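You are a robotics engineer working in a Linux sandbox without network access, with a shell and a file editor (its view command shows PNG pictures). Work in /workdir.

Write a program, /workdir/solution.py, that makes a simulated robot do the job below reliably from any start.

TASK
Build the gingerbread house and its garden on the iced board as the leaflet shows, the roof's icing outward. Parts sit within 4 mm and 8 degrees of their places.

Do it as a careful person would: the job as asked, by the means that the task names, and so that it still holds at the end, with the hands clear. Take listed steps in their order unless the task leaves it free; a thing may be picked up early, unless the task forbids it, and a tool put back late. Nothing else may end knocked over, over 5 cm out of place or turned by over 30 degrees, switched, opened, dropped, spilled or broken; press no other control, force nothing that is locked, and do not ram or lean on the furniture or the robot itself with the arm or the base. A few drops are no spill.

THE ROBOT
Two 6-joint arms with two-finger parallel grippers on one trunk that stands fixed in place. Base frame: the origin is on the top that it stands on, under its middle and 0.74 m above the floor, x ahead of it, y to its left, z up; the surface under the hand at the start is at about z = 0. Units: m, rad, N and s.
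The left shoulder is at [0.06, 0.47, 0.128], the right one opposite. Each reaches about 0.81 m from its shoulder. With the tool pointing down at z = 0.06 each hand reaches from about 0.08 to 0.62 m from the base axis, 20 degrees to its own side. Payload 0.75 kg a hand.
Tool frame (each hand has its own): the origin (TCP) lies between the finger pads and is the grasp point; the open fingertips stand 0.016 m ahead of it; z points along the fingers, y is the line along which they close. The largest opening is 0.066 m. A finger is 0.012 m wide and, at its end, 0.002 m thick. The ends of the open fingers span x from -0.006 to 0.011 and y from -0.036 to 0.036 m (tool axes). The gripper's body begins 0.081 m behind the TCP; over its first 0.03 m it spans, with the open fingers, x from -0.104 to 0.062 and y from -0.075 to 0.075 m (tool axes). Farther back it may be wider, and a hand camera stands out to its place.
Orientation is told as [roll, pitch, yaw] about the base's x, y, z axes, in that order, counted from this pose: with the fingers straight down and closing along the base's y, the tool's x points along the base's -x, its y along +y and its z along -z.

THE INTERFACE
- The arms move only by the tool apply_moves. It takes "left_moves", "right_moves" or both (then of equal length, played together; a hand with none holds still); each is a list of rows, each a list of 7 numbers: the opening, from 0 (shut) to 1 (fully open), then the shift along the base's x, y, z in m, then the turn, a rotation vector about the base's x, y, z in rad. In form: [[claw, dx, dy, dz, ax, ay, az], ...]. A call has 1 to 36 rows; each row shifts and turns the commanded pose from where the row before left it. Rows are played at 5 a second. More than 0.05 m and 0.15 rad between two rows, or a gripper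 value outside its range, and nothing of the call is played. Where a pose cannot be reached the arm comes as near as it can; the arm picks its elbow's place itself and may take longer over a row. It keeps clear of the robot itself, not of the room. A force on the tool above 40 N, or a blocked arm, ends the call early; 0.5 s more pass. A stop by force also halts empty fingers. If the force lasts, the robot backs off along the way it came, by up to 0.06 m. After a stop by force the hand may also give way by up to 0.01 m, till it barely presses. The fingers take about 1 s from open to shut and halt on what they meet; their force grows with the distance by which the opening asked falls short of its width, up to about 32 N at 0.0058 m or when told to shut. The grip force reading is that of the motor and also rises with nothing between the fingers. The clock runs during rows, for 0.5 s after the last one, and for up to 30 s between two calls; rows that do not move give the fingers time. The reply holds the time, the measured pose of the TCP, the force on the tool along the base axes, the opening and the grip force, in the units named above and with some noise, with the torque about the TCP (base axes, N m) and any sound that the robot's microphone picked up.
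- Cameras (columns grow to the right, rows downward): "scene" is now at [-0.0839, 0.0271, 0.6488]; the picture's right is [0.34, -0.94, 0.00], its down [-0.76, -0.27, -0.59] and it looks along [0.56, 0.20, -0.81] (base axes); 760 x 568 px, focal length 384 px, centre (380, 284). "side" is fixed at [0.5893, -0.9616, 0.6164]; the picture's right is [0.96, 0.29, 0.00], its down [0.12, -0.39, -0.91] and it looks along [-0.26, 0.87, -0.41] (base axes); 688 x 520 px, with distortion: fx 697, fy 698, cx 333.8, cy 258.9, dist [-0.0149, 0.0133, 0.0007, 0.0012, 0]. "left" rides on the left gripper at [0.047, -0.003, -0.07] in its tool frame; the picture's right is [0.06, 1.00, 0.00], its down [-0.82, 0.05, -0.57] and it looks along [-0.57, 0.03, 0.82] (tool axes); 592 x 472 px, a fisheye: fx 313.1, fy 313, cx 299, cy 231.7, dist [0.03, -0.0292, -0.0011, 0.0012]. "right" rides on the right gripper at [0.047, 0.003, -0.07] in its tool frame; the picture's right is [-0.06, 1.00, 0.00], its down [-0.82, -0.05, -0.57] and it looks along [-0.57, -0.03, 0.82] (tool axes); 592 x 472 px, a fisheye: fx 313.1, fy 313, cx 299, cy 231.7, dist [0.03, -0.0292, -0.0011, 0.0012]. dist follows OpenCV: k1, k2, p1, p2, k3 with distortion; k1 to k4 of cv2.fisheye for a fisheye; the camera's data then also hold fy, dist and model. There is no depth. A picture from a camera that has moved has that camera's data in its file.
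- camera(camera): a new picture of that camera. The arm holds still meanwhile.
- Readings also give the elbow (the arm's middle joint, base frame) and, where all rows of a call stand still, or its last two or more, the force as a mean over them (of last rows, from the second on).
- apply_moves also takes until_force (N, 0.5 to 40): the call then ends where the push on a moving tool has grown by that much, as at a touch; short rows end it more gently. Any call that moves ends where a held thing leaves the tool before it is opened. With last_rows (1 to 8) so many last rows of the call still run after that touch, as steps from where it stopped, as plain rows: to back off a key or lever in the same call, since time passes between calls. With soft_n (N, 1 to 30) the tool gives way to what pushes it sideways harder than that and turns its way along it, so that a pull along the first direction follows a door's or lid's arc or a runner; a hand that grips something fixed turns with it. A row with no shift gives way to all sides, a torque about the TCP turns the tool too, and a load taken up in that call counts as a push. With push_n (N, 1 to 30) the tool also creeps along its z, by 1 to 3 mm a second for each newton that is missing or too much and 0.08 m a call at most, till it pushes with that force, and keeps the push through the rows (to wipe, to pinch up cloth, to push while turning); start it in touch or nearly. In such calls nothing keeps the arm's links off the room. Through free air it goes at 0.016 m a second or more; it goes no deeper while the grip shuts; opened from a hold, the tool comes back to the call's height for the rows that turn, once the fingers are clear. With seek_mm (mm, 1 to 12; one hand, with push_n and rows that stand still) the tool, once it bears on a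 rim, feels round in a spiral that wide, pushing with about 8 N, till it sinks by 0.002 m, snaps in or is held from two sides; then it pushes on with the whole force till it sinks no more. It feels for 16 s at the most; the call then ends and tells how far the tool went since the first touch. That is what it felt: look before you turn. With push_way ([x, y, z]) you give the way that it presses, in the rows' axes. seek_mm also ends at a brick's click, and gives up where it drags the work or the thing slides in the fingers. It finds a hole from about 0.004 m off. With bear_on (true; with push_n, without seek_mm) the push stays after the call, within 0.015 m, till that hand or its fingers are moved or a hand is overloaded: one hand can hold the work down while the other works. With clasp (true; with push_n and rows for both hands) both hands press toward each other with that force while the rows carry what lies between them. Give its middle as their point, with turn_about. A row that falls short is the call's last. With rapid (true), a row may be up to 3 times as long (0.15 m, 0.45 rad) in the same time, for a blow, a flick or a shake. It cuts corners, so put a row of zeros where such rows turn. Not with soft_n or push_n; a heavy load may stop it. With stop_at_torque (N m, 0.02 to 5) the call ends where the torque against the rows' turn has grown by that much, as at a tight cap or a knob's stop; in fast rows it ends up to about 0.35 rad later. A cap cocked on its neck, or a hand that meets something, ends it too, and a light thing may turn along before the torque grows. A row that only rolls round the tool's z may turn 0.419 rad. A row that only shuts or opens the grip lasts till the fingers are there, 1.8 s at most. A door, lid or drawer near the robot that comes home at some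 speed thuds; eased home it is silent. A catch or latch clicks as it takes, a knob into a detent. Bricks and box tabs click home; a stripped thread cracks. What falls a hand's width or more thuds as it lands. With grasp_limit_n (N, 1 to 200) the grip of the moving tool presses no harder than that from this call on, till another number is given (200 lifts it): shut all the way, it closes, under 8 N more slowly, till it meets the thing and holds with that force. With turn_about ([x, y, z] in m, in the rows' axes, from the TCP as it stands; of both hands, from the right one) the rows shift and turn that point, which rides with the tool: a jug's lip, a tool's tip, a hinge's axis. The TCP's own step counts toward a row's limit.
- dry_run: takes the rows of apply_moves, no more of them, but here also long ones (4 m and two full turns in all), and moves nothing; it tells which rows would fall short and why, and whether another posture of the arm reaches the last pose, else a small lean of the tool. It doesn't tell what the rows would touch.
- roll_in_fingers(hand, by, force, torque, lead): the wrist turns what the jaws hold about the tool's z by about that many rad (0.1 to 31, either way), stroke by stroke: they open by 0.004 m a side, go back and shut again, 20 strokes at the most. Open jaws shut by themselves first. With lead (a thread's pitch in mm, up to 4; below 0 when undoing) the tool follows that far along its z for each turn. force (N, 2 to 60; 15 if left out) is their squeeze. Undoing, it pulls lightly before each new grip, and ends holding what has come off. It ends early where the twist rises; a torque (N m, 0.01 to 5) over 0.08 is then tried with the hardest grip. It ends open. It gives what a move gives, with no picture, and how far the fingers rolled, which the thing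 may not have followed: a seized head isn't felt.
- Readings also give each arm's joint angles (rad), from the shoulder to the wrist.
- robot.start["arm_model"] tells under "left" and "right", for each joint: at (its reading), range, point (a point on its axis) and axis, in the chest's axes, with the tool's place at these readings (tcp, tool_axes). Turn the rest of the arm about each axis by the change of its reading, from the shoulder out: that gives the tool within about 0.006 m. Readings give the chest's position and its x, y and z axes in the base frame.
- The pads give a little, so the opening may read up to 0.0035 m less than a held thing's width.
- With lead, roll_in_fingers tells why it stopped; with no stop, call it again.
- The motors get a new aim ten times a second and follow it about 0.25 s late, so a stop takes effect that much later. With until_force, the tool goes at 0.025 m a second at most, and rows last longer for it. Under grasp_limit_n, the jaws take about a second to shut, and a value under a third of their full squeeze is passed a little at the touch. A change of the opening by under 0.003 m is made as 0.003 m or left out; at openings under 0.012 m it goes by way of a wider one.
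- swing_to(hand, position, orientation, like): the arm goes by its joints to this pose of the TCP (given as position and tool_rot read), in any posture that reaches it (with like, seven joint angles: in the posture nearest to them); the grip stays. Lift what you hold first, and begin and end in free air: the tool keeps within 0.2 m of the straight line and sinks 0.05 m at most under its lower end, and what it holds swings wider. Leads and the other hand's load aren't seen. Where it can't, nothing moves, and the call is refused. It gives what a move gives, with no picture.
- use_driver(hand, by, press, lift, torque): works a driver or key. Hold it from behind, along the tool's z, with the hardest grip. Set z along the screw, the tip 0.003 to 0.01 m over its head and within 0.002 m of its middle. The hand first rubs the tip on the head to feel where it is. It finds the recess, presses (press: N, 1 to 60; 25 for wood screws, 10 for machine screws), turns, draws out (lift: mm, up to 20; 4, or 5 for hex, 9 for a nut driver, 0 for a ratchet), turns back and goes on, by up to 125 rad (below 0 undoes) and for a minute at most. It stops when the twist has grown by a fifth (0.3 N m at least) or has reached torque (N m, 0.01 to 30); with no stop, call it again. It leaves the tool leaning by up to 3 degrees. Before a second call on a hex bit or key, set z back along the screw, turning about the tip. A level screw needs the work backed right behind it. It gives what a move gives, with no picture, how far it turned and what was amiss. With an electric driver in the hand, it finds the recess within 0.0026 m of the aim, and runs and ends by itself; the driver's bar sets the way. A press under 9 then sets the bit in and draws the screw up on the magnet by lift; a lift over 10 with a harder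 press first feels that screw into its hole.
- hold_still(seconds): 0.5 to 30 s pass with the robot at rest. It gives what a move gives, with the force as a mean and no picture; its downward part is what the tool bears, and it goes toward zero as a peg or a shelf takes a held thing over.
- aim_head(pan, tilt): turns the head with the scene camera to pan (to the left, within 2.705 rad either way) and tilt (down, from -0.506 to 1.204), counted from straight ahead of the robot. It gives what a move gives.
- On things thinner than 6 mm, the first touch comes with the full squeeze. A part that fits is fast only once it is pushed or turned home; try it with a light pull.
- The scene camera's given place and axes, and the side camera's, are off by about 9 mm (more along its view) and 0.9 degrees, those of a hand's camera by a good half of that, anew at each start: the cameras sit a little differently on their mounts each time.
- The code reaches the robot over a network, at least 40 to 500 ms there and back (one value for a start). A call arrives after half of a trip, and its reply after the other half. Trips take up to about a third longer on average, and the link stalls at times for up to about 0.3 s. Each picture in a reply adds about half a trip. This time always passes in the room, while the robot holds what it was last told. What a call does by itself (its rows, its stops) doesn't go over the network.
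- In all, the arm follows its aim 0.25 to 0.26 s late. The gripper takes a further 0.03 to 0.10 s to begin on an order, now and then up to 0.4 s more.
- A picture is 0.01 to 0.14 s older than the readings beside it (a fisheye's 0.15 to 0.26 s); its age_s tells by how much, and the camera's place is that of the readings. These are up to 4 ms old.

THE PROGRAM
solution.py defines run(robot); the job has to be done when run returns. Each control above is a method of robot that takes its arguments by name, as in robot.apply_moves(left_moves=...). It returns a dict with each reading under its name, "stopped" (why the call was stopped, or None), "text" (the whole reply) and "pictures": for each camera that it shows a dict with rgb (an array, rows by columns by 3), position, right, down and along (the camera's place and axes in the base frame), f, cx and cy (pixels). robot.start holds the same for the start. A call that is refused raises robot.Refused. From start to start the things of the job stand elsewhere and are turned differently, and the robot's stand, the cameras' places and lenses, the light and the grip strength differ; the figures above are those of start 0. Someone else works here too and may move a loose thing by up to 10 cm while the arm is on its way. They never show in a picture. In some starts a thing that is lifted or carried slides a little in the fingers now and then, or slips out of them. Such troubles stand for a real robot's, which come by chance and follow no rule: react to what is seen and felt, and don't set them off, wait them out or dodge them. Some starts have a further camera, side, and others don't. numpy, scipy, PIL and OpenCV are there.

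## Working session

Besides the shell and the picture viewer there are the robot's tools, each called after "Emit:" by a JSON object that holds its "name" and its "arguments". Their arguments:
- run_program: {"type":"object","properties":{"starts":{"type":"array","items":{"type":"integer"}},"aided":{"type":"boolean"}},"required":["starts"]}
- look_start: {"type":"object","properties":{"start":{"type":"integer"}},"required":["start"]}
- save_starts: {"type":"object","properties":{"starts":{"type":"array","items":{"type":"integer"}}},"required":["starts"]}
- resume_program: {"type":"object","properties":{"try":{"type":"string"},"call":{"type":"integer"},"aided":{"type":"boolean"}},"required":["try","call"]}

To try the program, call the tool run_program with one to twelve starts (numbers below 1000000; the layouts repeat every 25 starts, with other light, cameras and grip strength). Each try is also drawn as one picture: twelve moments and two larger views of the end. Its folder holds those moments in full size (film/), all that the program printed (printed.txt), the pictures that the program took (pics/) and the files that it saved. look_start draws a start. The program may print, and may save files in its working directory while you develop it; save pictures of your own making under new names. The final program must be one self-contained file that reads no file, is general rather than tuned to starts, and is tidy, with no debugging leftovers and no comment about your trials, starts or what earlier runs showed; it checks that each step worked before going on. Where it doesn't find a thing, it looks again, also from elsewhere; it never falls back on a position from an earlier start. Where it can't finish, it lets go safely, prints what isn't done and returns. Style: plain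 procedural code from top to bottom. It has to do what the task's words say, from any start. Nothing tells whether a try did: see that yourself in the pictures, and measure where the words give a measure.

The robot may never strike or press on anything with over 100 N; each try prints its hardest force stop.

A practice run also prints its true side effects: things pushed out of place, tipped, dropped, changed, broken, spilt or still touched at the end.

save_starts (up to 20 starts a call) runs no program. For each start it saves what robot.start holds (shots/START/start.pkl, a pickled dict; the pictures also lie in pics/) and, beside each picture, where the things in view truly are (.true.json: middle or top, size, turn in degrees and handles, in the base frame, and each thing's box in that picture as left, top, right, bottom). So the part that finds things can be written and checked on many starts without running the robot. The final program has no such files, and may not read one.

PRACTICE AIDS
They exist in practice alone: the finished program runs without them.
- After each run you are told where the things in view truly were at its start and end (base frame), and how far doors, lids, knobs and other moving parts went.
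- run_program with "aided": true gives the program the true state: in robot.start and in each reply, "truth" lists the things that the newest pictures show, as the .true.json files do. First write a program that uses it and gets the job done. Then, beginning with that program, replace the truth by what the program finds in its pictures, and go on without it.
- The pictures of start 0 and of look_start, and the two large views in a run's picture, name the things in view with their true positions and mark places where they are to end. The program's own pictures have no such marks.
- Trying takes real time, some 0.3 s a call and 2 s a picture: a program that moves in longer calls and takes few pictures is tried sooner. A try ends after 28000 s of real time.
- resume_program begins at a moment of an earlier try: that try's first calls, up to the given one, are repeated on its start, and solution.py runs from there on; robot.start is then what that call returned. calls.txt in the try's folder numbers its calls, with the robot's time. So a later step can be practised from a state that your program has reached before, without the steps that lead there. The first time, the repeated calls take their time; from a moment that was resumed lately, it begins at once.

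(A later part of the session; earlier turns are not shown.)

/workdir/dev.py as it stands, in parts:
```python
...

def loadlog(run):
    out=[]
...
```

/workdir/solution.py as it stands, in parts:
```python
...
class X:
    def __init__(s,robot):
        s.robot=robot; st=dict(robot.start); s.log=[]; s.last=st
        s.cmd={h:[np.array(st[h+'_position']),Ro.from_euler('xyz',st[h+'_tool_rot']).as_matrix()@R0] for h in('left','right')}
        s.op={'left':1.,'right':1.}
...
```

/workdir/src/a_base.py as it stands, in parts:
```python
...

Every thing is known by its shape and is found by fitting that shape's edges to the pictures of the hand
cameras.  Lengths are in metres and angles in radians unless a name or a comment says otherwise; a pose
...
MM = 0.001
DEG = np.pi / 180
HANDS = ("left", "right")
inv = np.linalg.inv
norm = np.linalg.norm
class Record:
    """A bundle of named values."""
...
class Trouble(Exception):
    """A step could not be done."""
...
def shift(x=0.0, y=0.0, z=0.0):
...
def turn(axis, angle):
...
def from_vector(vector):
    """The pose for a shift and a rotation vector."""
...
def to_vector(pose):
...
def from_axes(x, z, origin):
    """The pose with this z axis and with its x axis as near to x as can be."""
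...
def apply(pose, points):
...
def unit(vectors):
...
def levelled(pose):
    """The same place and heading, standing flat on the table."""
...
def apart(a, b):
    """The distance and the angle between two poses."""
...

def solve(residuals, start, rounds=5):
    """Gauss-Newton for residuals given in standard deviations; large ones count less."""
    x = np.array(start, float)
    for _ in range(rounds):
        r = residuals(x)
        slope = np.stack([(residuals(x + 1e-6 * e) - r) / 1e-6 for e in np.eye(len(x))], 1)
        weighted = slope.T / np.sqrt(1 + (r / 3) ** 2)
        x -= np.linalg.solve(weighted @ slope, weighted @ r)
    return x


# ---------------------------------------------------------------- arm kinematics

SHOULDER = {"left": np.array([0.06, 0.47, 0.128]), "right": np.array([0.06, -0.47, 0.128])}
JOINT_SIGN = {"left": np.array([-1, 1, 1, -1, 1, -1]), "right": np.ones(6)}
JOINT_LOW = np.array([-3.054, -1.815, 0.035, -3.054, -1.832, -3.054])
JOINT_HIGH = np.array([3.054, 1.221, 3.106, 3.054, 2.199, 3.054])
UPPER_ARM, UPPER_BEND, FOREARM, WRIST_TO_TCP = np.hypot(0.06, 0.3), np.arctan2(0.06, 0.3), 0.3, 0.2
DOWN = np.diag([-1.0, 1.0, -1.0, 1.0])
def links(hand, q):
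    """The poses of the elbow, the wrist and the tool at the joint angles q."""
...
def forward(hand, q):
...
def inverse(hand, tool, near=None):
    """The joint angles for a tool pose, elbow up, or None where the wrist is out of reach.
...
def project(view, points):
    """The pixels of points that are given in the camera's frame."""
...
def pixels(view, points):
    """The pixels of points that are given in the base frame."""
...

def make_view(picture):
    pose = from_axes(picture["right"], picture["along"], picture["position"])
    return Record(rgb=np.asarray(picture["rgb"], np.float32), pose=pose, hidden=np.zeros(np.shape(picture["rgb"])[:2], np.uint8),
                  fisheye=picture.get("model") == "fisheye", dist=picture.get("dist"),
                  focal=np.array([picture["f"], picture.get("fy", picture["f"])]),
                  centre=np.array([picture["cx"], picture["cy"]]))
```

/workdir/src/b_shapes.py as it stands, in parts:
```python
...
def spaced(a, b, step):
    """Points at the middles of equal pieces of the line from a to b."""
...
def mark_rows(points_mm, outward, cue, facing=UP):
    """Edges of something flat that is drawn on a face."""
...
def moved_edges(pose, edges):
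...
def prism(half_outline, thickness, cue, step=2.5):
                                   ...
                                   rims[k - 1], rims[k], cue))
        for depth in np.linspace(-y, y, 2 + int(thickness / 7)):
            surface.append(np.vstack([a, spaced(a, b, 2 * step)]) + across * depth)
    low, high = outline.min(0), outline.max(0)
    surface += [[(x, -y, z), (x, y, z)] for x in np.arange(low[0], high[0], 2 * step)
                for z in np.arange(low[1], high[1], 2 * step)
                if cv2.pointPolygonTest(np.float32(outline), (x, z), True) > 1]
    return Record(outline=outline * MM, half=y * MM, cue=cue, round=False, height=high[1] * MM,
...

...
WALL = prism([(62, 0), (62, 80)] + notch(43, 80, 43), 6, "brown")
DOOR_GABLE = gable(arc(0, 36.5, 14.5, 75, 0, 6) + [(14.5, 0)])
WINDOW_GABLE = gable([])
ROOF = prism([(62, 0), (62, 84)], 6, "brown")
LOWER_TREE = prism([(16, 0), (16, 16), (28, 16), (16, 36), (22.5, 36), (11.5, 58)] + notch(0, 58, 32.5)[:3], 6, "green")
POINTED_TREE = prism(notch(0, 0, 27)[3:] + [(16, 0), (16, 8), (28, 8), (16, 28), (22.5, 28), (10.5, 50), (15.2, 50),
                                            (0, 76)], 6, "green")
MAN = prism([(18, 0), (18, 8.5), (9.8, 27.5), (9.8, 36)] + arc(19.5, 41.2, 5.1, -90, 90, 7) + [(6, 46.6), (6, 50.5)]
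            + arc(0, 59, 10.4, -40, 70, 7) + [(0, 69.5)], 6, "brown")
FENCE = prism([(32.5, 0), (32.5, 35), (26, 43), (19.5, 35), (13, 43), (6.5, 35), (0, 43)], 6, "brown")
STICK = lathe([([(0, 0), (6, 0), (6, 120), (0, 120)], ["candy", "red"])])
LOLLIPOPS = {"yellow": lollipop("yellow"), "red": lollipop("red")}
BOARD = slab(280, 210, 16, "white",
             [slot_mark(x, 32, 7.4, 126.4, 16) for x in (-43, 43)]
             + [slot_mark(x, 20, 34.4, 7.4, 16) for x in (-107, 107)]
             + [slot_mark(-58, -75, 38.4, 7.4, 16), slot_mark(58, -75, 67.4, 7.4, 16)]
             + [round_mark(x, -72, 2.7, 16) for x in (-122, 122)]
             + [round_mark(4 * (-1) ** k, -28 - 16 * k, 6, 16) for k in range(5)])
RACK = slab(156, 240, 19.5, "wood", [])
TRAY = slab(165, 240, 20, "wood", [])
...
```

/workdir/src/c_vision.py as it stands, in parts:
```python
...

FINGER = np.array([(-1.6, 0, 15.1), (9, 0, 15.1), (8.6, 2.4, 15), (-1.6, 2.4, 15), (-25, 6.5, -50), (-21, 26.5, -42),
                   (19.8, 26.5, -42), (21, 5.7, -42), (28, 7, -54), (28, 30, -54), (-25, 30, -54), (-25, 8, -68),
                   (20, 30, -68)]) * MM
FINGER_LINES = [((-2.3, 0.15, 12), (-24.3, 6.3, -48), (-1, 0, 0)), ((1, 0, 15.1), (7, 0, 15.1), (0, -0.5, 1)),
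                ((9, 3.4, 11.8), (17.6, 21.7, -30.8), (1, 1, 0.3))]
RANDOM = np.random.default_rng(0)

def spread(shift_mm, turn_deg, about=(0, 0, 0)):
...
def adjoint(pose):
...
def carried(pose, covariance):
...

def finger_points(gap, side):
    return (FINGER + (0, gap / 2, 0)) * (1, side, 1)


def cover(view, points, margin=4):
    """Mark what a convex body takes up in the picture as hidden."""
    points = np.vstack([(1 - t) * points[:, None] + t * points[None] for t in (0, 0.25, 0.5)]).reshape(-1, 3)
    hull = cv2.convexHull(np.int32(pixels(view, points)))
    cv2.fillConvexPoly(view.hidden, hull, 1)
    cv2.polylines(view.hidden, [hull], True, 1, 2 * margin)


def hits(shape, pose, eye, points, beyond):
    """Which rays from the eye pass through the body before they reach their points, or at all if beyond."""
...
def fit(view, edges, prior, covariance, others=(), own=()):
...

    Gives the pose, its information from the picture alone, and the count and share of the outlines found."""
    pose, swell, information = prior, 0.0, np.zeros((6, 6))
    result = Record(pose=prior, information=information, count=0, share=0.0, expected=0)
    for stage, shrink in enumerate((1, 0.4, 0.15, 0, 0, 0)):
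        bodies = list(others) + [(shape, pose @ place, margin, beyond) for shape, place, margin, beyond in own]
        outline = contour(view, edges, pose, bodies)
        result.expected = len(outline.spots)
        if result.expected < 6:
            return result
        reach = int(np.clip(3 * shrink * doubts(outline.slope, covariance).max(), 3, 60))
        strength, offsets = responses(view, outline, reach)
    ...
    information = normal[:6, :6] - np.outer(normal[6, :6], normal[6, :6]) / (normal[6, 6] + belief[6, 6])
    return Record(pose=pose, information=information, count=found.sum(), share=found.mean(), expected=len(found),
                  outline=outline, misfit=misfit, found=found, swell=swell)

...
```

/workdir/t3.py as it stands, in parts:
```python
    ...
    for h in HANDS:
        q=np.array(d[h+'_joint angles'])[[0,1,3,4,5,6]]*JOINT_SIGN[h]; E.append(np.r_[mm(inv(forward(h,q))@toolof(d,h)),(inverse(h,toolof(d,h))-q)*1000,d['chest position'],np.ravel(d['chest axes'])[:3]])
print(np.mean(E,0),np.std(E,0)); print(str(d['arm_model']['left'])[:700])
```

View /workdir/v/a.png

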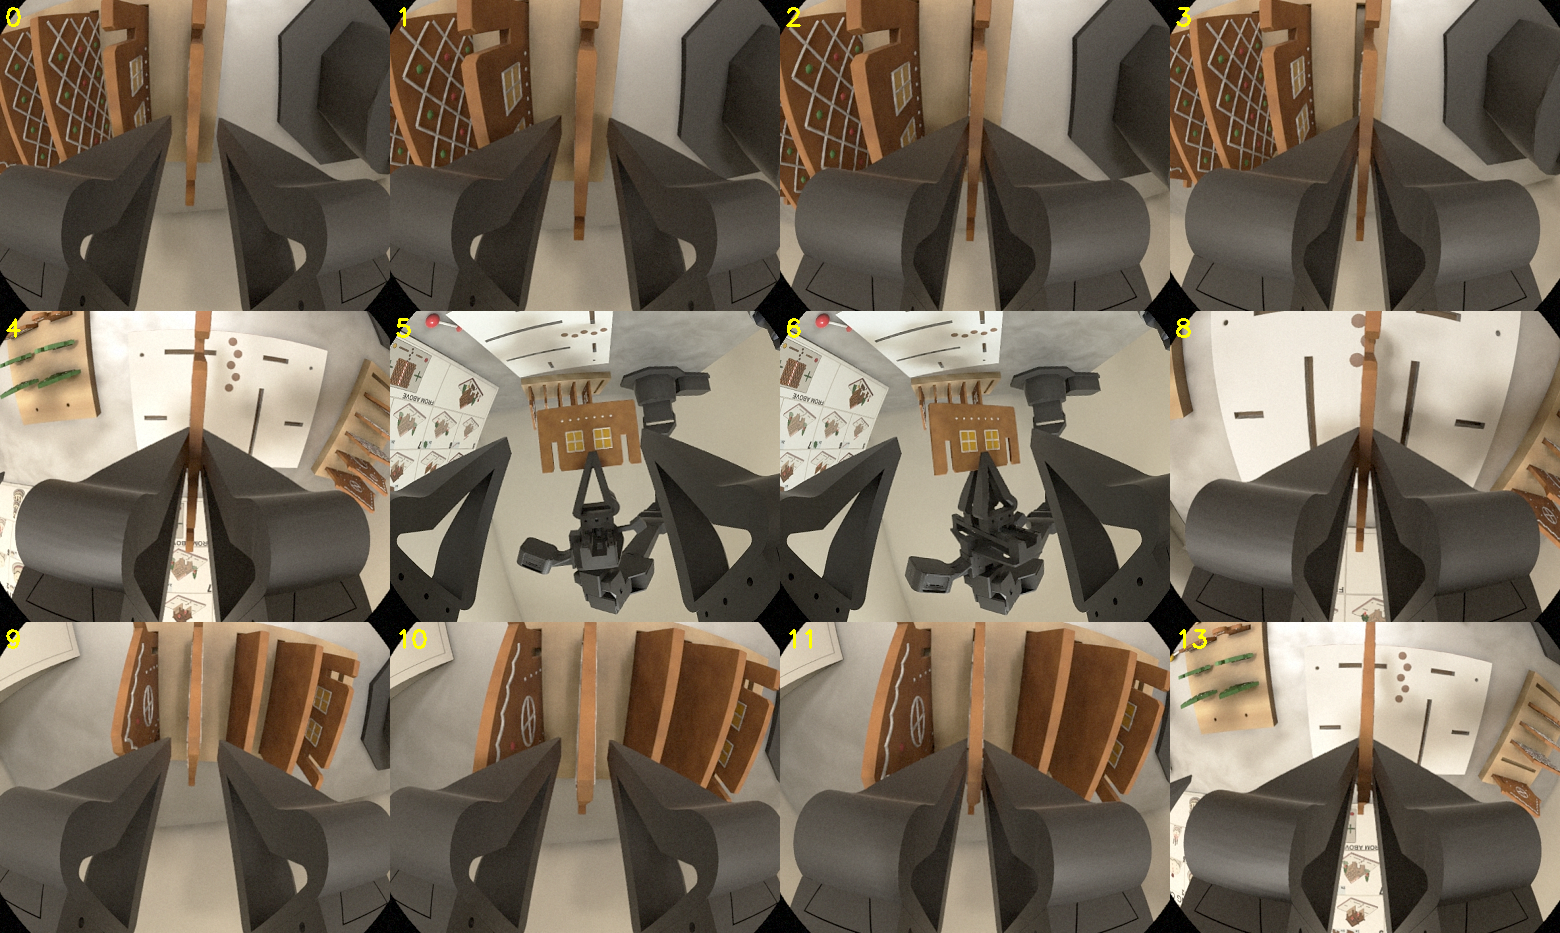

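```bash
cd /workdir && python - <<'EOF'
import re
s=open('src/a_base.py').read()
s=s.replace('''JOINT_LOW = np.array([-3.054, -1.815, 0.035, -3.054, -1.832, -3.054])
JOINT_HIGH = np.array([3.054, 1.221, 3.106, 3.054, 2.199, 3.054])
''','''JOINT_LOW = np.array([-2.5, -1.75, 0.6, -2.0, 0.22, -3.02])      # short of a straight elbow or wrist
JOINT_HIGH = np.array([2.5, 1.17, 3.0, 2.0, 2.15, 3.02])
''')
s=s[:s.index('def solve(residuals')].rstrip()+'\n\n\n'+s[s.index('# ---------------------------------------------------------------- arm kinematics'):]
s=s.replace('''def make_view(picture):
    pose = from_axes(picture["right"], picture["along"], picture["position"])
    return Record(rgb=np.asarray(picture["rgb"], np.float32), pose=pose, hidden=np.zeros(np.shape(picture["rgb"])[:2], np.uint8),
''','''def make_view(picture):
    rgb = np.asarray(picture["rgb"], np.float32)
    return Record(rgb=rgb, hidden=np.zeros(rgb.shape[:2], np.uint8),
                  pose=from_axes(picture["right"], picture["along"], picture["position"]),
''')
open('src/a_base.py','w').write(s)
d=open('dev.py').read()
d=d.replace('def loadlog','''def solve(residuals, start, rounds=5):
    x = np.array(start, float)
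    for _ in range(rounds):
        r = residuals(x)
        slope = np.stack([(residuals(x + 1e-6 * e) - r) / 1e-6 for e in np.eye(len(x))], 1)
        weighted = slope.T / np.sqrt(1 + (r / 3) ** 2)
        x -= np.linalg.solve(weighted @ slope, weighted @ r)
    return x
def loadlog''',1)
open('dev.py','w').write(d)

s=open('src/b_shapes.py').read()
s=s.replace('''        for depth in np.linspace(-y, y, 2 + int(thickness / 7)):
            surface.append(np.vstack([a, spaced(a, b, 2 * step)]) + across * depth)
    low, high = outline.min(0), outline.max(0)
    surface += [[(x, -y, z), (x, y, z)] for x in np.arange(low[0], high[0], 2 * step)
                for z in np.arange(low[1], high[1], 2 * step)
''','''        for depth in np.linspace(-y, y, 2 + int(thickness / step / 1.4)):
            surface.append(np.vstack([a, spaced(a, b, 1.4 * step)]) + across * depth)
    low, high = outline.min(0), outline.max(0)
    surface += [[(x, -y, z), (x, y, z)] for x in np.arange(low[0], high[0], 1.4 * step)
                for z in np.arange(low[1], high[1], 1.4 * step)
''')
open('src/b_shapes.py','w').write(s)

s=open('src/c_vision.py').read()
s=s.replace('''FINGER = np.array([(-1.6, 0, 15.1), (9, 0, 15.1), (8.6, 2.4, 15), (-1.6, 2.4, 15), (-25, 6.5, -50), (-21, 26.5, -42),
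                   (19.8, 26.5, -42), (21, 5.7, -42), (28, 7, -54), (28, 30, -54), (-25, 30, -54), (-25, 8, -68),
                   (20, 30, -68)]) * MM
FINGER_LINES = [((-2.3, 0.15, 12), (-24.3, 6.3, -48), (-1, 0, 0)), ((1, 0, 15.1), (7, 0, 15.1), (0, -0.5, 1)),
                ((9, 3.4, 11.8), (17.6, 21.7, -30.8), (1, 1, 0.3))]
''','')
s=s.replace('''def finger_points(gap, side):
    return (FINGER + (0, gap / 2, 0)) * (1, side, 1)


''','')
s=s.replace('''    points = np.vstack([(1 - t) * points[:, None] + t * points[None] for t in (0, 0.25, 0.5)]).reshape(-1, 3)
    hull = cv2.convexHull(np.int32(pixels(view, points)))
    cv2.fillConvexPoly(view.hidden, hull, 1)
    cv2.polylines(view.hidden, [hull], True, 1, 2 * margin)
''','''    points = np.vstack([(1 - t) * points[:, None] + t * points[None] for t in (0, 0.25, 0.5)]).reshape(-1, 3)
    points = apply(inv(view.pose), points)
    if (points[:, 2] > 0.005).any():
        hull = cv2.convexHull(np.int32(project(view, points[points[:, 2] > 0.005])))
        cv2.fillConvexPoly(view.hidden, hull, 1)
        cv2.polylines(view.hidden, [hull], True, 1, 2 * margin)
''')
s=s.replace('''    Gives the pose, its information from the picture alone, and the count and share of the outlines found."""
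    pose, swell, information = prior, 0.0, np.zeros((6, 6))
    result = Record(pose=prior, information=information, count=0, share=0.0, expected=0)
''','''    Gives the pose, the picture's information about it, how the picture pulls it from the prior, and the
    count and share of the outlines that were found."""
    pose, swell = prior, 0.0
''')
s=s.replace('''        result.expected = len(outline.spots)
        if result.expected < 6:
            return result
''','''        if len(outline.spots) < 6:
            return Record(count=0, share=0.0)
''')
s=s.replace('''    return Record(pose=pose, information=information, count=found.sum(), share=found.mean(), expected=len(found),
                  outline=outline, misfit=misfit, found=found, swell=swell)''','''    return Record(pose=pose, information=information, pull=inv(covariance) @ to_vector(inv(prior) @ pose),
                  count=found.sum(), share=found.mean(), outline=outline, misfit=misfit, found=found, swell=swell)''')
open('src/c_vision.py','w').write(s)
EOF
cat >> src/b_shapes.py <<'EOF'


def box(x, y, z):
    return np.array(list(product(x, y, z))) * MM


def box_surface(x, y, z, step):
    ticks = [np.linspace(low, high, 2 + int((high - low) / step)) for low, high in (x, y, z)]
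    return np.array([p for p in product(*ticks) if p[0] in x or p[1] in y or p[2] in z]) * MM


def tube(a, b, radius):
    angles = np.arange(20) * np.pi / 10
    ring = apply(from_axes((0.3, 0.9, 0.1), np.subtract(b, a), (0, 0, 0)), np.c_[np.cos(angles), np.sin(angles), 0 * angles])
    return (spaced(a, b, 0.012)[:, None] + radius * ring).reshape(-1, 3)


# The hand in the tool's frame, in mm: a finger's corners, its sharp edges, its cross-sections (z, x from, x to,
# y from, y to), and the boxes of the rail, the camera, the housing on the far side and the wrist.
FINGER = np.array([(-1.6, 0, 15.1), (9, 0, 15.1), (8.6, 2.4, 15), (-1.6, 2.4, 15), (-25, 6.5, -50), (-21, 26.5, -42),
                   (19.8, 26.5, -42), (21, 5.7, -42), (28, 7, -54), (28, 30, -54), (-25, 30, -54), (-25, 8, -68),
                   (20, 30, -68)]) * MM
FINGER_LINES = [((-2.3, 0.15, 12), (-24.3, 6.3, -48), (-1, 0, 0)), ((1, 0, 15.1), (7, 0, 15.1), (0, -0.5, 1)),
                ((9, 3.4, 11.8), (17.6, 21.7, -30.8), (1, 1, 0.3))]
FINGER_SECTIONS = np.array([(-70, -27, 28, 8, 30), (-55, -27, 28, 7, 30), (-42, -22, 20, 5.7, 26.5), (15.1, -1.6, 9, 0, 2.4)])
HAND_BOXES = [((-22, 22), (-75, 75), (-110, -81)), ((22, 62), (-13, 13), (-100, -68)),
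              ((-104, -60), (-30, 30), (-135, -95)), ((-60, -28), (-15, 15), (-150, -115)),
              ((-28, 28), (-30, 30), (-165, -110))]
PINCH_X = 3.7 * MM


def finger(points, gap, side):
    """Points of a finger, moved to their places at this gap."""
    return (points + (0, gap / 2, 0)) * (1, side, 1)


@cache
def hand_surface(gap_mm):
    """Points on the hand, each with the room that it needs around it."""
    points = []
    for z in (15.1, 12, 9, 5, 1, -4, -10, -16, -23, -32, -42, -55, -68):
        x0, x1, y0, y1 = (np.interp(z, FINGER_SECTIONS[:, 0], column) for column in FINGER_SECTIONS.T[1:])
        points.append(box(np.linspace(x0, x1, 3 + (z < 0)), np.linspace(y0, y1, 2 + (z < -20)), [z]))
    points = np.vstack([finger(np.vstack(points), gap_mm * MM, side) for side in (1, -1)]
                       + [box_surface(*sides, 16) for sides in HAND_BOXES])
    return points, np.interp(points[:, 2], (-0.08, -0.01), (0.007, 0))
EOF
cat > src/d_world.py <<'EOF'


# ---------------------------------------------------------------- what is known about the room
# Things form a tree: each has a pose (local) on another thing or on the table.  One Kalman filter holds the
# errors of all these poses together with the errors of the arms' joint readings.

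world = Record()
FLEX = spread(0.5, 0.2, (0, 0, -0.1))               # how far a hand strays from where its joints put it
NUDGE = spread((2, 2, 0.01), (0.01, 0.01, 1))       # how far a touch shifts a thing that stands on the table
ANYWHERE = spread((50, 50, 0.3), (0.05, 0.05, 20))


def add_thing(name, shape=None, on=None, local=None, covariance=ANYWHERE, **more):
    first = len(world.covariance)
    world.covariance = block_diag(world.covariance, covariance)
    world.things.append(Record(name=name, shape=shape, on=on, local=local, rows=slice(first, first + 6), **more))
    return world.things[-1]


def where(thing):
    return thing.local if thing.on is None else where(thing.on) @ thing.local


def is_found(thing):
    return thing.local is not None and (thing.on is None or is_found(thing.on))


def solids(but=()):
    return [thing for thing in world.things if thing.shape and is_found(thing) and thing not in but]


def load_of(arm):
    return next((thing for thing in solids() if thing.on is arm), None)


def put(thing, on, local, covariance):
    """Begin anew with what is known about a thing."""
    thing.on, thing.local = on, local
    world.covariance[thing.rows] = world.covariance[:, thing.rows] = 0
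    loosen(thing, covariance)


def loosen(thing, covariance):
    world.covariance[thing.rows, thing.rows] += covariance


def influence(thing):
    """How each error shifts and turns the thing, in the base frame."""
    matrix = np.zeros((6, len(world.covariance))) if thing.on is None else influence(thing.on)
    matrix[:, thing.rows] = getattr(thing, "axes", adjoint(where(thing)))
    return matrix


def relative(thing, other):
    """How each error shifts and turns the thing as seen from the other, in the thing's frame."""
    return adjoint(inv(where(thing))) @ (influence(thing) - influence(other))


def doubt(thing, other):
    rows = relative(thing, other)
    return rows @ world.covariance @ rows.T


def pose_arm(arm):
    """Work out an arm's joint angles and pose from its reading."""
    arm.q = arm.reading + arm.offsets
    arm.on.local = forward(arm.name, arm.q)
    nudged = [forward(arm.name, arm.q + 1e-6 * joint) @ inv(arm.on.local) for joint in np.eye(6)]
    arm.on.axes = np.array([(*pose[:3, 3], pose[2, 1], pose[0, 2], pose[1, 0]) for pose in nudged]).T / 1e-6


def note_joints(arm, reading):
    """Take in a new reading; the farther the hand has gone, the less is known of its flex."""
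    distance, angle = apart(forward(arm.name, arm.reading), forward(arm.name, reading))
    kept = np.exp(-(distance + 0.15 * angle) / 0.2)
    world.covariance[arm.rows] *= kept
    world.covariance[:, arm.rows] *= kept
    loosen(arm, (1 - kept ** 2) * FLEX)
    arm.local, arm.reading = from_vector(kept * to_vector(arm.local)), reading
    pose_arm(arm)


def tool_reading(reply, hand):
    pose = shift(*reply[hand + "_position"])
    pose[:3, :3] = Rotation.from_euler("xyz", reply[hand + "_tool_rot"]).as_matrix()
    return pose @ DOWN


def joint_reading(reply, hand):
    rough = np.array(reply[hand + "_joint angles"])[[0, 1, 3, 4, 5, 6]] * JOINT_SIGN[hand]
    fine = inverse(hand, tool_reading(reply, hand), rough)
    return rough if fine is None else fine


def correct(errors):
    for thing in world.things:
        if thing.local is not None:
            thing.local = thing.local @ from_vector(errors[thing.rows])
    for arm in world.arms:
        arm.offsets = arm.offsets + errors[arm.on.rows]
        pose_arm(arm)


def blur_of(thing):
    """The error that is left in a fit however many outlines it has."""
    return spread(0.1, 0.1, thing.shape.surface.mean(0) if thing.shape else (0, 0, 0)) * (9 if stock(thing) else 1)


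def surprise(view, thing, result):
    """How far a fit lies from what was expected, in squared standard deviations."""
    pull = result.information @ to_vector(inv(where(thing)) @ result.pose) + result.pull
    expected = doubt(thing, view.arm.camera) + blur_of(thing)
    return pull @ np.linalg.solve(result.information @ expected @ result.information + result.information
                                  + 1e-3 * inv(expected), pull)


def absorb(view, thing, result):
    """Correct all that is known by a fit."""
    camera, total = view.arm.camera, np.zeros(len(world.covariance))
    seen = inv(view.pose) @ result.pose
    for _ in range(3):
        rows = relative(thing, camera)
        expected = rows @ world.covariance @ rows.T + blur_of(thing)
        gain = world.covariance @ rows.T @ inv(np.eye(6) + result.information @ expected)
        miss = to_vector(inv(where(thing)) @ where(camera) @ seen) + rows @ total
        step = gain @ (result.information @ miss + result.pull) - total
        correct(step)
        total += step
    world.covariance -= gain @ result.information @ rows @ world.covariance
    world.covariance = (world.covariance + world.covariance.T) / 2
    view.pose = where(camera)


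# ---------------------------------------------------------------- seeing things

def stock(thing):
    """The parts that stand in the rack or the tray."""
    return [part for part in world.parts if part.on is thing] if thing in (world.rack, world.tray) else []


def figure(thing):
    """The edges by which a thing is known, and those of its own bodies that may hide them."""
    edges = np.vstack([thing.shape.edges] + [moved_edges(part.local, part.shape.edges) for part in stock(thing)])
    own = [(part.shape, part.local, 0, True) for part in stock(thing) if not part.shape.round]
    if thing in world.parts and not thing.shape.round:
        return edges, [(thing.shape, np.eye(4), 0, True)]
    return edges, own + [(thing.shape, np.eye(4), 0, False)] * bool(own)


def in_the_way(thing):
    """The bodies that may hide a thing's edges, or lie behind them in the same colour."""
    return [(other.shape, where(other), 3 * (other in world.parts), other.shape.cue == thing.shape.cue and other in world.parts)
            for other in solids([thing] + stock(thing)) if other.shape.outline is not None and not other.shape.round]


def mask_hands(view, tool, gap):
    """Hide what the camera's own fingers and the other arm take up in a view."""
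    other = view.arm.other
    view.hidden = np.zeros_like(view.hidden)
    view.hidden[425:] = 1
    for side in (1, -1):
        cover(view, apply(tool, finger(FINGER, gap, side)))
        cover(view, apply(where(other), finger(FINGER, other.gap, side)))
    for sides in HAND_BOXES:
        cover(view, apply(where(other), box(*sides)))
    elbow, wrist, _ = links(other.name, other.q)
    cover(view, apply(elbow, box((-35, 35), (-40, 40), (0, 320))))
    cover(view, apply(wrist, box((-35, 35), (-35, 35), (-20, 50))))


def photograph(arm):
    view = make_view(world.robot.camera(camera=arm.name)["pictures"][arm.name])
    note_joints(arm, inverse(arm.name, view.pose @ inv(arm.mount), arm.reading))
    view.arm, view.readings, view.gap = arm, [each.reading for each in world.arms], arm.gap
    view.pose = where(arm.camera)
    mask_hands(view, where(arm), arm.gap)
    return view


def is_good(result, count=25, share=0.5):
    return result.count >= count and result.share >= share


def sight(view, thing, leeway, count=25, share=0.5):
    """Look for a thing in a view where it should be, or moved within the leeway, and learn from it."""
    edges, own = figure(thing)
    expected = 2 * (doubt(thing, view.arm.camera) + blur_of(thing))
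    results = []
    for slack in (0.1, 1, 1, 4):
        results.append(fit(view, edges, where(thing), expected + slack * leeway, in_the_way(thing), own))
        if is_good(results[-1], count, 0.85):
            break
    result = max(results, key=lambda each: each.count * each.share)
    if not is_good(result, count, share):
        return False
    if surprise(view, thing, result) > 25:
        loosen(thing, 4 * leeway)
    absorb(view, thing, result)
    return True


def sight_fingers(view):
    """Learn from the fingers' edges how the camera sits on its hand."""
    arm, rows = view.arm, []
    eye = arm.camera.local[:3, 3]
    for side, (a, b, outward) in product((1, -1), FINGER_LINES):
        a, b = finger(np.array([a, b]) * MM, view.gap, side)
        normal = unit(np.cross(b - a, eye - a))
        normal *= np.sign(normal @ np.multiply(outward, (1, side, 1)))
        rows.append(mark_rows(spaced(a / MM, b / MM, 1.2), normal, "dark", unit(eye - a)))
    bare = Record(**{**vars(view), "hidden": np.zeros_like(view.hidden)})
    result = fit(bare, np.vstack(rows), where(arm), 2 * (doubt(arm, arm.camera) + blur_of(arm)))
    if is_good(result, 60, 0.5):
        absorb(view, arm, result)
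    mask_hands(view, where(arm), view.gap)


def discover(view, thing, around, span, headings, count):
    """Search a view for a thing that stands on the table."""
    (edges, own), camera = figure(thing), view.arm.camera
    shaky = influence(camera) @ world.covariance @ influence(camera).T
    results = [fit(view, edges, pose, spread(4, (0.1, 0.1, 2)) + carried(inv(pose), shaky), in_the_way(thing), own)
               for pose in search(view, edges, around, span, headings)]
    result = max(results, key=lambda each: each.count * each.share)
    if not is_good(result, count, 0.6):
        return False
    put(thing, None, levelled(result.pose), ANYWHERE)
    absorb(view, thing, result)
    return True
EOF
cat > src/e_motion.py <<'EOF'


# ---------------------------------------------------------------- keeping clear

MARGIN = 0.02                                       # room to keep on a way through free air
WIDEST = 0.066
STAND = np.vstack([tube((0, 0, 0), (0, 0, 0.75), 0.055)]
                  + [tube((*place[:2], 0), (*place[:2], top), radius) for place in SHOULDER.values()
                     for top, radius in ((0.025, 0.11), (0.17, 0.07))])
OTHER_JOBS = box_surface((150, 600), (-600, -290), (0, 90), 15)


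def reach(arm, tool, near=None):
    """The joint angles that bring a hand to a pose, or None."""
    q = inverse(arm.name, tool @ inv(arm.local), near)
    return None if q is None or ((q - arm.offsets < JOINT_LOW) | (q - arm.offsets > JOINT_HIGH)).any() else q


def arm_surface(arm, q, gap):
    elbow, wrist, tool = links(arm.name, q)
    return np.vstack([apply(tool, hand_surface(round(gap / MM))[0]), tube(SHOULDER[arm.name], elbow[:3, 3], 0.06),
                      tube(apply(elbow, (0, 0, -0.04)), apply(elbow, (0, 0, FOREARM + 0.03)), 0.042)])


def scenery(but=(), more=()):
    """A search tree over the surfaces of everything that a hand must keep clear of."""
    surfaces = [apply(where(thing), thing.shape.surface) for thing in solids(but)]
    return cKDTree(np.vstack([STAND, OTHER_JOBS, *surfaces, *more]), leafsize=32, balanced_tree=False)


def scenery_for(arm, but=()):
    return scenery([load_of(arm), *but], [arm_surface(arm.other, arm.other.q, arm.other.gap)])


def gap_to_link(points, a, b):
    run = (b - a)[:, None]
    along = np.clip(((points - a[:, None]) * run).sum(-1) / (run * run).sum(-1), 0, 1)
    return norm(points - a[:, None] - along[..., None] * run, axis=-1)


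def room(arm, path, gap, tree, load=None):
    """For each posture, how far the arm stays from all else; load is (shape, pose in the hand)."""
    local, needs = hand_surface(round(gap / MM))
    if load:
        held = apply(load[1], load[0].surface[::1 + len(load[0].surface) // 300])
        local, needs = np.vstack([local, held]), np.r_[needs, np.zeros(len(held))]
    elbows, wrists, tools = np.array([links(arm.name, q) for q in path]).transpose(1, 0, 2, 3)
    points = local @ tools[:, :3, :3].transpose(0, 2, 1) + tools[:, None, :3, 3]
    elbows, wrists = elbows[:, :3, 3], wrists[:, :3, 3]
    own = np.minimum(gap_to_link(points[:, ::3], elbows, 0.85 * wrists + 0.15 * elbows) - 0.022,
                     gap_to_link(points[:, ::3], elbows, 0 * elbows + SHOULDER[arm.name]) - 0.055)
    beside = np.minimum(tree.query(points, distance_upper_bound=0.04)[0], points[..., 2] - world.floor) - needs
    forearm = wrists[:, None] + np.linspace(0, 1, 12)[:, None] * (elbows - wrists)[:, None]
    behind = np.minimum(tree.query(forearm, distance_upper_bound=0.09)[0], forearm[..., 2] - world.floor) - 0.05
    return np.minimum(np.min([own.min(1), beside.min(1), behind.min(1)], 0), 0.03)


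def between(arm, a, b, step):
    """Postures from a to b, with no part of the hand going farther than step from one to the next."""
    lever = max(0.25, norm(forward(arm.name, a)[:3, 3] - SHOULDER[arm.name]))
    length = norm((b - a) * (lever, lever, 0.4, 0.2, 0.25, 0.15))
    return list(np.linspace(a, b, 2 + int(length / step))[1:])


def route(arm, goal, gap):
    """The corners of a way through free air to a posture, or None."""
    tree, part = scenery_for(arm), load_of(arm)
    load, ends = part and (part.shape, part.local), np.array([arm.q, goal])
    tight = room(arm, ends, gap, tree, load) - 0.002

    def is_free(a, b):
        path = np.array(between(arm, a, b, 0.015))
        needed = np.minimum((tight + 0.03 * norm(path[:, None] - ends, axis=2)).min(1), MARGIN)
        return all((room(arm, path[k::4], gap, tree, load) >= needed[k::4]).all() for k in range(min(4, len(path))))

    if is_free(*ends):
        return [goal]
    branches = [[[arm.q]], [[goal]]]
    for k in range(240):
        side = k % 2
        branch = branches[side][0 if k < 6 else RANDOM.integers(len(branches[side]))]
        if k < 6:
            corner = reach(arm, shift(z=0.05 * (1 + k // 2)) @ forward(arm.name, branch[-1]), branch[-1])
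        else:
            toward = RANDOM.uniform(0, 0.6, 6) * (ends[1 - side] - branch[-1]) * RANDOM.integers(2)
            corner = branch[-1] + toward + RANDOM.normal((0, -0.25, 0, 0, 0.1, 0), 0.2) * RANDOM.uniform(0.2, 1.2)
            corner = np.clip(corner, JOINT_LOW + arm.offsets, JOINT_HIGH + arm.offsets)
        if corner is None or not is_free(branch[-1], corner):
            continue
        branches[side].append(branch + [corner])
        for facing in branches[1 - side][:-4:-1]:
            if is_free(corner, facing[-1]):
                way = branch + [corner] + facing[::-1]
                return (way[::-1] if side else way)[1:]
    return None


# ---------------------------------------------------------------- moving the arms
# Friction keeps each joint short of its command by a play, on whichever side it came from, and its weight adds
# a sag.  Commands are led by both; the sag is learnt from the readings after each free move.

PLAY = np.array([3.5, 12, 8.5, 4, 4, 4]) / 1000


def command(arm, aims, openings):
    """Play joint commands and gaps as rows, and take in the readings."""
    rows = []
    for aim, opening in zip(aims, openings):
        before, after = forward(arm.name, arm.aim), forward(arm.name, aim)
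        step = np.r_[after[:3, 3] - before[:3, 3], to_vector(after @ inv(before))[3:]]
        count = 1 + int(max(norm(step[:3]) / 0.049, norm(step[3:]) / 0.149))
        rows += [[float(np.clip(opening / WIDEST, 0, 1)), *map(float, step / count)]] * count
        arm.aim, arm.opening = aim, opening
    for first in range(0, len(rows), 36):
        reply = world.robot.apply_moves(**{arm.name + "_moves": rows[first:first + 36]})
        for each in world.arms:
            note_joints(each, joint_reading(reply, each.name))
            each.gap = reply[each.name + "_finger_gap"]
        if reply["stopped"]:
            arm.aim = arm.reading + arm.sag
            raise Trouble(f"the {arm.name} arm was stopped: {reply['stopped']}")


def follow(arm, path, openings=None, rest=1, touching=False):
    """Move along postures, one to a row."""
    openings = list(np.broadcast_to(arm.opening if openings is None else openings, len(path)))
    lead, last, aims = arm.aim - arm.reading, arm.q, []
    sides = np.zeros(6)
    for q in path:
        moves = abs(q - last) > 0.0006
        sides, last = np.where(moves, np.sign(q - last), sides), np.where(moves, q, last)
        wanted = arm.sag + sides * PLAY
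        lead = np.where(sides == 0, lead, wanted)
        if not aims:
            aims.append(arm.reading + lead)
        aims.append(last - arm.offsets + lead)
    start = arm.reading
    command(arm, aims + aims[-1:] * rest, openings[:1] + openings + openings[-1:] * rest)
    if not touching:
        lead = arm.aim - arm.reading
        arm.sag = np.where((sides != 0) & (abs(arm.reading - start) > 0.0005), lead - sides * PLAY,
                           np.clip(arm.sag, lead - PLAY, lead + PLAY))


def line(arm, start, tool, step):
    """Postures along the straight line from a posture to a tool pose, or None."""
    begin = forward(arm.name, start) @ arm.local
    move, path = to_vector(inv(begin) @ tool), [start]
    for part in np.linspace(0, 1, 2 + int(max(norm(move[:3]), 0.25 * norm(move[3:])) / step))[1:]:
        path.append(reach(arm, begin @ from_vector(part * move), path[-1]))
        if path[-1] is None:
            return None
    return path[1:]


def glide(arm, tool, step=0.01, **options):
    """Move the hand straight to a pose."""
    path = line(arm, arm.q, tool, step)
    if path is None:
        raise Trouble(f"the {arm.name} hand can't get there in a straight line")
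    follow(arm, path, **options)


def set_gap(arm, gap, rows=3):
    command(arm, [arm.aim] * rows, [gap] * rows)


def travel(arm, goal, gap=None):
    """Go to a posture through free air, with the other arm out of the way."""
    gap = arm.opening if gap is None else gap
    widest = max(gap, arm.gap)
    other = cKDTree(arm_surface(arm.other, arm.other.q, arm.other.gap))
    crowded = other.query(arm_surface(arm, goal, widest))[0].min() < 0.04
    corners = None if crowded and not load_of(arm.other) else route(arm, goal, widest)
    if corners is None and goal is not arm.home and norm(arm.other.q - arm.other.home) > 0.1:
        travel(arm.other, arm.other.home)
        corners = route(arm, goal, widest)
    if corners is None:
        raise Trouble(f"there is no free way for the {arm.name} arm")
    path = []
    for a, b in zip([arm.q] + corners, corners):
        path += between(arm, a, b, 0.03 if load_of(arm) else 0.04) + [b]
    follow(arm, path, gap)
EOF
cat > src/f_look.py <<'EOF'


# ---------------------------------------------------------------- looking around

def viewpoints(arm, point, distances, steepest=0.25):
    """Postures with room around them from which the camera looks at a point, between its fingers."""
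    tree, found = scenery_for(arm), []
    for _ in range(2500):
        way = unit(RANDOM.standard_normal(3))
        way[2] = -abs(way[2])
        if way[2] > -steepest:
            continue
        eye = from_axes(RANDOM.standard_normal(3), way, point - way * RANDOM.uniform(*distances))
        q = reach(arm, eye @ turn("x", -18 * DEG) @ inv(arm.camera.local))
        if q is not None and abs(q[3]) < 1.4 and room(arm, [q], WIDEST, tree)[0] > 0.028:
            found.append(q)
            if len(found) == 40:
                break
    return found


def view_worth(arm, q, things, leeway):
    """How much a picture from a posture would tell about the first of these things, and about the others."""
    view, tool = Record(**vars(arm.lens)), forward(arm.name, q)
    view.pose = tool @ arm.camera.local
    mask_hands(view, tool, WIDEST)
    worth = 0
    for thing, weight in zip(things, (1, 0.4)):
        edges, own = figure(thing)
        pose = where(thing)
        slope = contour(view, edges, pose, in_the_way(thing) + [(a, pose @ b, c, d) for a, b, c, d in own]).slope
        worth += weight * np.linalg.slogdet(np.eye(6) + slope.T @ slope @ leeway * 600 / (60 + len(slope)))[1]
        leeway = NUDGE
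    return worth


def look_down(point):
    """A picture of a spot on the table from high above, by the nearer free hand that can take one."""
    for arm in sorted(world.arms, key=lambda arm: norm(SHOULDER[arm.name][:2] - point[:2])):
        options = [] if load_of(arm) else viewpoints(arm, np.r_[point[:2], 0], (0.33, 0.42), 0.85)
        if options:
            travel(arm, min(options, key=lambda q: norm(q - arm.q) + 4 * (forward(arm.name, q) @ arm.camera.local)[2, 2]), WIDEST)
            return photograph(arm)
    return None


def spots_around(point):
    return [np.add(point[:2], step) for step in ((0, 0), (0, 0), (0, 0.12), (0, -0.12), (0.1, 0), (-0.1, 0))]


def find_fixture(thing, near):
    """Find the board, the rack or the tray, looking from one place after another."""
    for spot in spots_around(near):
        view = look_down(spot)
        if view:
            sight_fingers(view)
            if discover(view, thing, spot, 0.15, np.arange(120) * 3 * DEG, 120):
                return view
    raise Trouble(f"the {thing.name} can't be found")


def sight_fixtures(view):
    for thing in (world.board, world.rack, world.tray):
        if is_found(thing):
            sight(view, thing, NUDGE, count=100, share=0.6)


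def calibrate(views):
    """Learn the errors of the joints and the cameras' mounts from pictures taken in very different postures."""
    for arm, things in zip(world.arms, ((world.board, world.rack), (world.tray, world.board))):
        taken = [arm.q]
        for k in range(6):
            options = viewpoints(arm, where(things[k % 2])[:3, 3], (0.28, 0.42), 0.55)
            if options:
                taken.append(max(options, key=lambda q: min(norm((q - done) * (2, 2, 2, 1, 1, 0.4)) for done in taken)))
                travel(arm, taken[-1], (WIDEST, 0.04, WIDEST)[k % 3])
                views.append(photograph(arm))
                sight_fingers(views[-1])
                sight_fixtures(views[-1])
        travel(arm, arm.home, WIDEST)
    world.covariance = world.first_covariance.copy()
    for view in views:
        recall(view)
        sight_fingers(view)
        sight_fixtures(view)


def recall(view):
    """Bring the arms' model to where they stood for a view."""
    for arm, reading in zip(world.arms, view.readings):
        note_joints(arm, reading)
    view.pose = where(view.arm.camera)
    mask_hands(view, where(view.arm), view.gap)


def survey():
    """Find everything, with the hands kept high until the arms' errors are known."""
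    for arm in world.arms[::-1]:
        travel(arm, arm.home, WIDEST)
    views = [find_fixture(thing, near) for thing, near in
             ((world.board, (0.27, 0.18)), (world.rack, (0.33, 0.46)), (world.tray, (0.3, -0.12)))]
    calibrate(views)
    for arm in world.arms:
        set_gap(arm, WIDEST, 1)
    world.floor = 0.0
    return views
EOF
cat > src/z_main.py <<'EOF'


# ---------------------------------------------------------------- the job

def add_arm(hand):
    start = world.robot.start
    lens, reading = make_view(start["pictures"][hand]), joint_reading(start, hand)
    mount = inv(tool_reading(start, hand)) @ lens.pose
    joints = add_thing(hand + " joints", covariance=np.diag((np.array([1, 1, 1.5, 2.5, 2.5, 3]) * DEG) ** 2))
    home = inverse(hand, shift(0.3, 0.3 * np.sign(SHOULDER[hand][1]), 0.27) @ DOWN)
    arm = add_thing(hand, None, joints, np.eye(4), FLEX, reading=reading, offsets=np.zeros(6), aim=reading,
                    sag=np.zeros(6), gap=start[hand + "_finger_gap"], opening=WIDEST, mount=mount, lens=lens, home=home)
    arm.camera, lens.arm = add_thing(hand + " camera", None, arm, mount, spread((3, 3, 6), 0.4)), arm
    pose_arm(arm)
    return arm


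def add_part(name, shape, on, local, goal, entry=0.008):
    """A part with its place in the rack or the tray, its goal on the board, and how deep it goes in there."""
    world.parts.append(add_thing(name, shape, on, local, IN_SLOT, goal=goal, entry=entry))


IN_SLOT = spread((0.7, 0.4, 0.2), (1, 0.1, 0.3))


def set_up(robot):
    vars(world).clear()
    vars(world).update(robot=robot, things=[], parts=[], covariance=np.zeros((0, 0)), floor=0.17)
    left, right = world.arms = [add_arm(hand) for hand in HANDS]
    left.other, right.other = right, left
    world.board, world.rack, world.tray = add_thing("board", BOARD), add_thing("rack", RACK), add_thing("tray", TRAY)
    rack, tray, across = world.rack, world.tray, turn("z", np.pi / 2)
    stand = [shift(0, -0.1 + 0.04 * k, 0.008) for k in range(6)]
    for k, side in enumerate((-1, 1)):
        add_part("side wall", WALL, rack, stand[k], shift(0.043 * side, 0.032, 0.008) @ across)
    add_part("door gable", DOOR_GABLE, rack, stand[4], shift(0, -0.011, 0.016), 0.072)
    add_part("window gable", WINDOW_GABLE, rack, stand[5], shift(0, 0.075, 0.016), 0.072)
    for k, side in enumerate((-1, 1)):
        add_part("roof panel", ROOF, rack, stand[2 + k], shift(0, 0.032, 0.016) @ turn("z", side * np.pi / 2)
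                 @ shift(0, -0.061, 0.0668) @ turn("x", -np.pi / 4) @ shift(y=-0.003))
    add_part("candy stick", STICK, tray, shift(-0.06, -0.095, 0.03) @ turn("y", np.pi / 2),
             shift(0, 0.092, 0.15) @ turn("x", np.pi / 2))
    for side in (-1, 1):
        add_part("lower tree half", LOWER_TREE, tray, shift(0.042 * side, 0, 0.0125), shift(0.107 * side, 0.02, 0.008))
    for side in (-1, 1):
        add_part("pointed tree half", POINTED_TREE, tray, shift(0.042 * side, 0.045, 0.0125),
                 shift(0.107 * side, 0.02, 0.016) @ across, 0.05)
    add_part("gingerbread man", MAN, tray, shift(-0.044, -0.045, 0.0125), shift(-0.058, -0.075, 0.008))
    add_part("fence", FENCE, tray, shift(0.036, -0.045, 0.0125), shift(0.058, -0.075, 0.008))
    for colour, side in (("yellow", 1), ("red", -1)):
        add_part(colour + " lollipop", LOLLIPOPS[colour], None, None, shift(0.122 * side, -0.072, 0.008))
    world.first_covariance = world.covariance.copy()


def run(robot):
    set_up(robot)
    survey()
EOF
cat > tail.py <<'EOF'


# ================================================================ DEV TAIL
import pickle, time, sys, os, traceback, io
np.set_printoptions(precision=2, suppress=True, linewidth=200)
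DEV = Record(calls=0, pic=0, truth=None, log=None, t0=time.time(), moves=[])
def mm(p): return np.round(to_vector(p) * np.r_[[1000] * 3, [1 / DEG] * 3], 2)
def say(*a):
    if DEV.log is None: DEV.log = open('log.txt', 'w')
    print(f'[{DEV.calls}]', *a, file=DEV.log, flush=True)
SHAPES = {k: v for k, v in list(globals().items()) if isinstance(v, Record) and hasattr(v, 'edges')}
SHAPES.update(LOLLIPOPS)
class _P(pickle.Pickler):
    def persistent_id(s, o):
        if isinstance(o, Record):
            for k, v in SHAPES.items():
                if v is o: return k
        if isinstance(o, _Robot): return 'robot'
        if isinstance(o, np.ndarray) and o.ndim >= 2 and o.shape[:2] == (472, 592): return 'img%d' % o.ndim
    def reducer_override(s, o):
        if o is Record: return eval, ('Record',)
        return NotImplemented
class _U(pickle.Unpickler):
    def persistent_load(s, k): return None if k == 'robot' else np.zeros((472, 592, 3), np.float32) if k == 'img3' else np.zeros((472, 592), np.uint8) if k == 'img2' else SHAPES[k]
    def find_class(s, m, n):
        return (lambda _: Record) if n == 'eval' else super().find_class(m, n)
def dump(path, extra=None):
    os.makedirs(os.path.dirname(path), exist_ok=True)
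    with open(path, 'wb') as f: _P(f, 4).dump((vars(world), extra))
def restore(path):
    d, extra = _U(open(path, 'rb')).load(); vars(world).clear(); vars(world).update(d); return extra
class _Robot:
    def __init__(s, r): s.r = r; s.start = r.start; s.Refused = r.Refused
    def __getattr__(s, n):
        f = getattr(s.r, n)
        def g(**k):
            DEV.calls += 1
            r = f(**k)
            if n == 'apply_moves':
                DEV.reply = r
                h = 'left' if 'left_moves' in k else 'right'
                DEV.moves.append((DEV.calls, h, len(k[h + '_moves']), r['time'], world.arms[h == 'right'].aim.copy(), joint_reading(r, h), r[h + '_ft_force'], r[h + '_finger_gap']))
                extra = [l for l in r['text'].split('\n') if any(w in l.lower() for w in ('sound', 'hear', 'short', 'could not', 'thud', 'crack'))]
                if r['stopped'] or extra: say('REPLY', r['stopped'], extra)
            if r.get('truth'): DEV.truth = r['truth']
            return r
        return g
def wrap(name):
    def deco(f):
        if name not in globals(): return
        g = globals()[name]
        globals()[name] = lambda *a, **k: f(g, *a, **k)
    return deco
@wrap('photograph')
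def _(g, arm):
    v = g(arm); v.call = DEV.calls; dump(f'st/{DEV.calls}.pkl', v); return v
@wrap('sight')
def _(g, view, thing, *a, **k):
    DEV.fits = []; before = inv(view.pose) @ where(thing); DEV.sur = -1
    ok = g(view, thing, *a, **k)
    say(f'  sight {view.call}{view.arm.name[0]} {thing.name}', 'ok' if ok else 'NO', ' '.join(f'{r.count}/{r.share:.2f}' for r in DEV.fits), *((f's{DEV.sur:.0f}', mm(inv(before) @ inv(view.pose) @ where(thing))) if ok else ()))
    return ok
@wrap('surprise')
def _(g, *a):
    DEV.sur = g(*a); return DEV.sur
@wrap('fit')
def _(g, *a, **k):
    r = g(*a, **k); getattr(DEV, 'fits', []).append(r); return r
@wrap('sight_fingers')
def _(g, view):
    DEV.fits = []; g(view); say(f'  fingers {view.call}{view.arm.name[0]}', ' '.join(f'{r.count}/{r.share:.2f}' for r in DEV.fits), mm(inv(view.arm.mount) @ view.arm.camera.local))
@wrap('discover')
def _(g, view, thing, *a):
    DEV.fits = []; ok = g(view, thing, *a); say(f'  discover {view.call}{view.arm.name[0]} {thing.name}', ok, ' '.join(f'{r.count}/{r.share:.2f}' for r in DEV.fits), mm(where(thing)) if ok else ''); return ok
@wrap('travel')
def _(g, arm, goal, *a):
    t = time.process_time(); g(arm, goal, *a); say(f'travel {arm.name}', mm(where(arm))[:3], 'err', mm(inv(forward(arm.name, goal)) @ arm.on.local), f'cpu {time.process_time() - t:.1f}')
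@wrap('survey')
def _(g):
    r = g()
    for a in world.arms: say(a.name, 'offsets', a.offsets / DEG, 'sd', np.sqrt(np.diag(world.covariance)[a.on.rows]) / DEG)
    for t in solids(world.parts): say(t.name, mm(where(t)))
    say('surveyed', round(time.time() - DEV.t0))
    return r
_run = run
def run(robot):
    try:
        if RESUME:
            restore(RESUME); world.robot = _Robot(robot); DEV.calls = int(os.path.basename(RESUME)[:-4]); (globals().get('experiment') or build)()
        else:
            _run(_Robot(robot))
            if 'experiment' in globals(): experiment()
    except Exception:
        print(traceback.format_exc()[-900:]); say(traceback.format_exc())
    pickle.dump(DEV.moves, open('moves.pkl', 'wb'))
    print('calls', DEV.calls, 'real', round(time.time() - DEV.t0), 'cpu', round(time.process_time()), 'sim', DEV.reply['time'])
EOF
cat > build.py <<'EOF'
import glob,sys
# build.py [final] [resume=path] [exp=file]
s=''.join(open(f).read() for f in sorted(glob.glob('/workdir/src/*.py')))
opt=dict((a.split('=')+[''])[:2] for a in sys.argv[1:])
if 'final' not in opt:
    s+='\nRESUME = %r\n'%opt.get('resume')+open('/workdir/tail.py').read()+(open(opt['exp']).read() if 'exp' in opt else '')
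open('/workdir/solution.py','w').write(s); compile(s,'solution.py','exec'); print(s.count('\n'),'lines')
EOF
cat > exp1.py <<'EOF'
def experiment():
    dump(f'ck/{DEV.calls}.pkl')
    for arm,thing in zip(world.arms,(world.board,world.tray)):
      for k in range(5):
        P=where(thing)@shift(*RANDOM.uniform(-.08,.08,2),.10+.04*(thing is world.tray))
        while True:
            T=P@turn('z',RANDOM.uniform(-3,3))@turn('y',RANDOM.uniform(0,.6))@DOWN
            q=reach(arm,shift(z=.03)@T)
            if q is not None and reach(arm,shift(z=-.012)@T) is not None and room(arm,[q],.02,scenery_for(arm))[0]>.025: break
        travel(arm,q,.02)
        v=photograph(arm); sight(v,thing,NUDGE)
        for z in (.01,0,0,0,0,-.004,-.01):
            G=shift(z=z)@T; glide(arm,G,.005); say('glide',z,(where(arm)[:3,3]-G[:3,3])*1000,mm(inv(G)@where(arm))[3:],'dq',(arm.q-reach(arm,G,arm.q))*1000,'lead',(arm.aim-arm.reading)*1000)
        v=photograph(arm); sight(v,thing,NUDGE)
        glide(arm,shift(z=.05)@T)
      travel(arm,arm.home)
EOF
python build.py exp=exp1.py && time python -c "import solution"
```

```text
1300 lines
real	0m0.375s
user	0m0.478s
sys	0m0.036s
```

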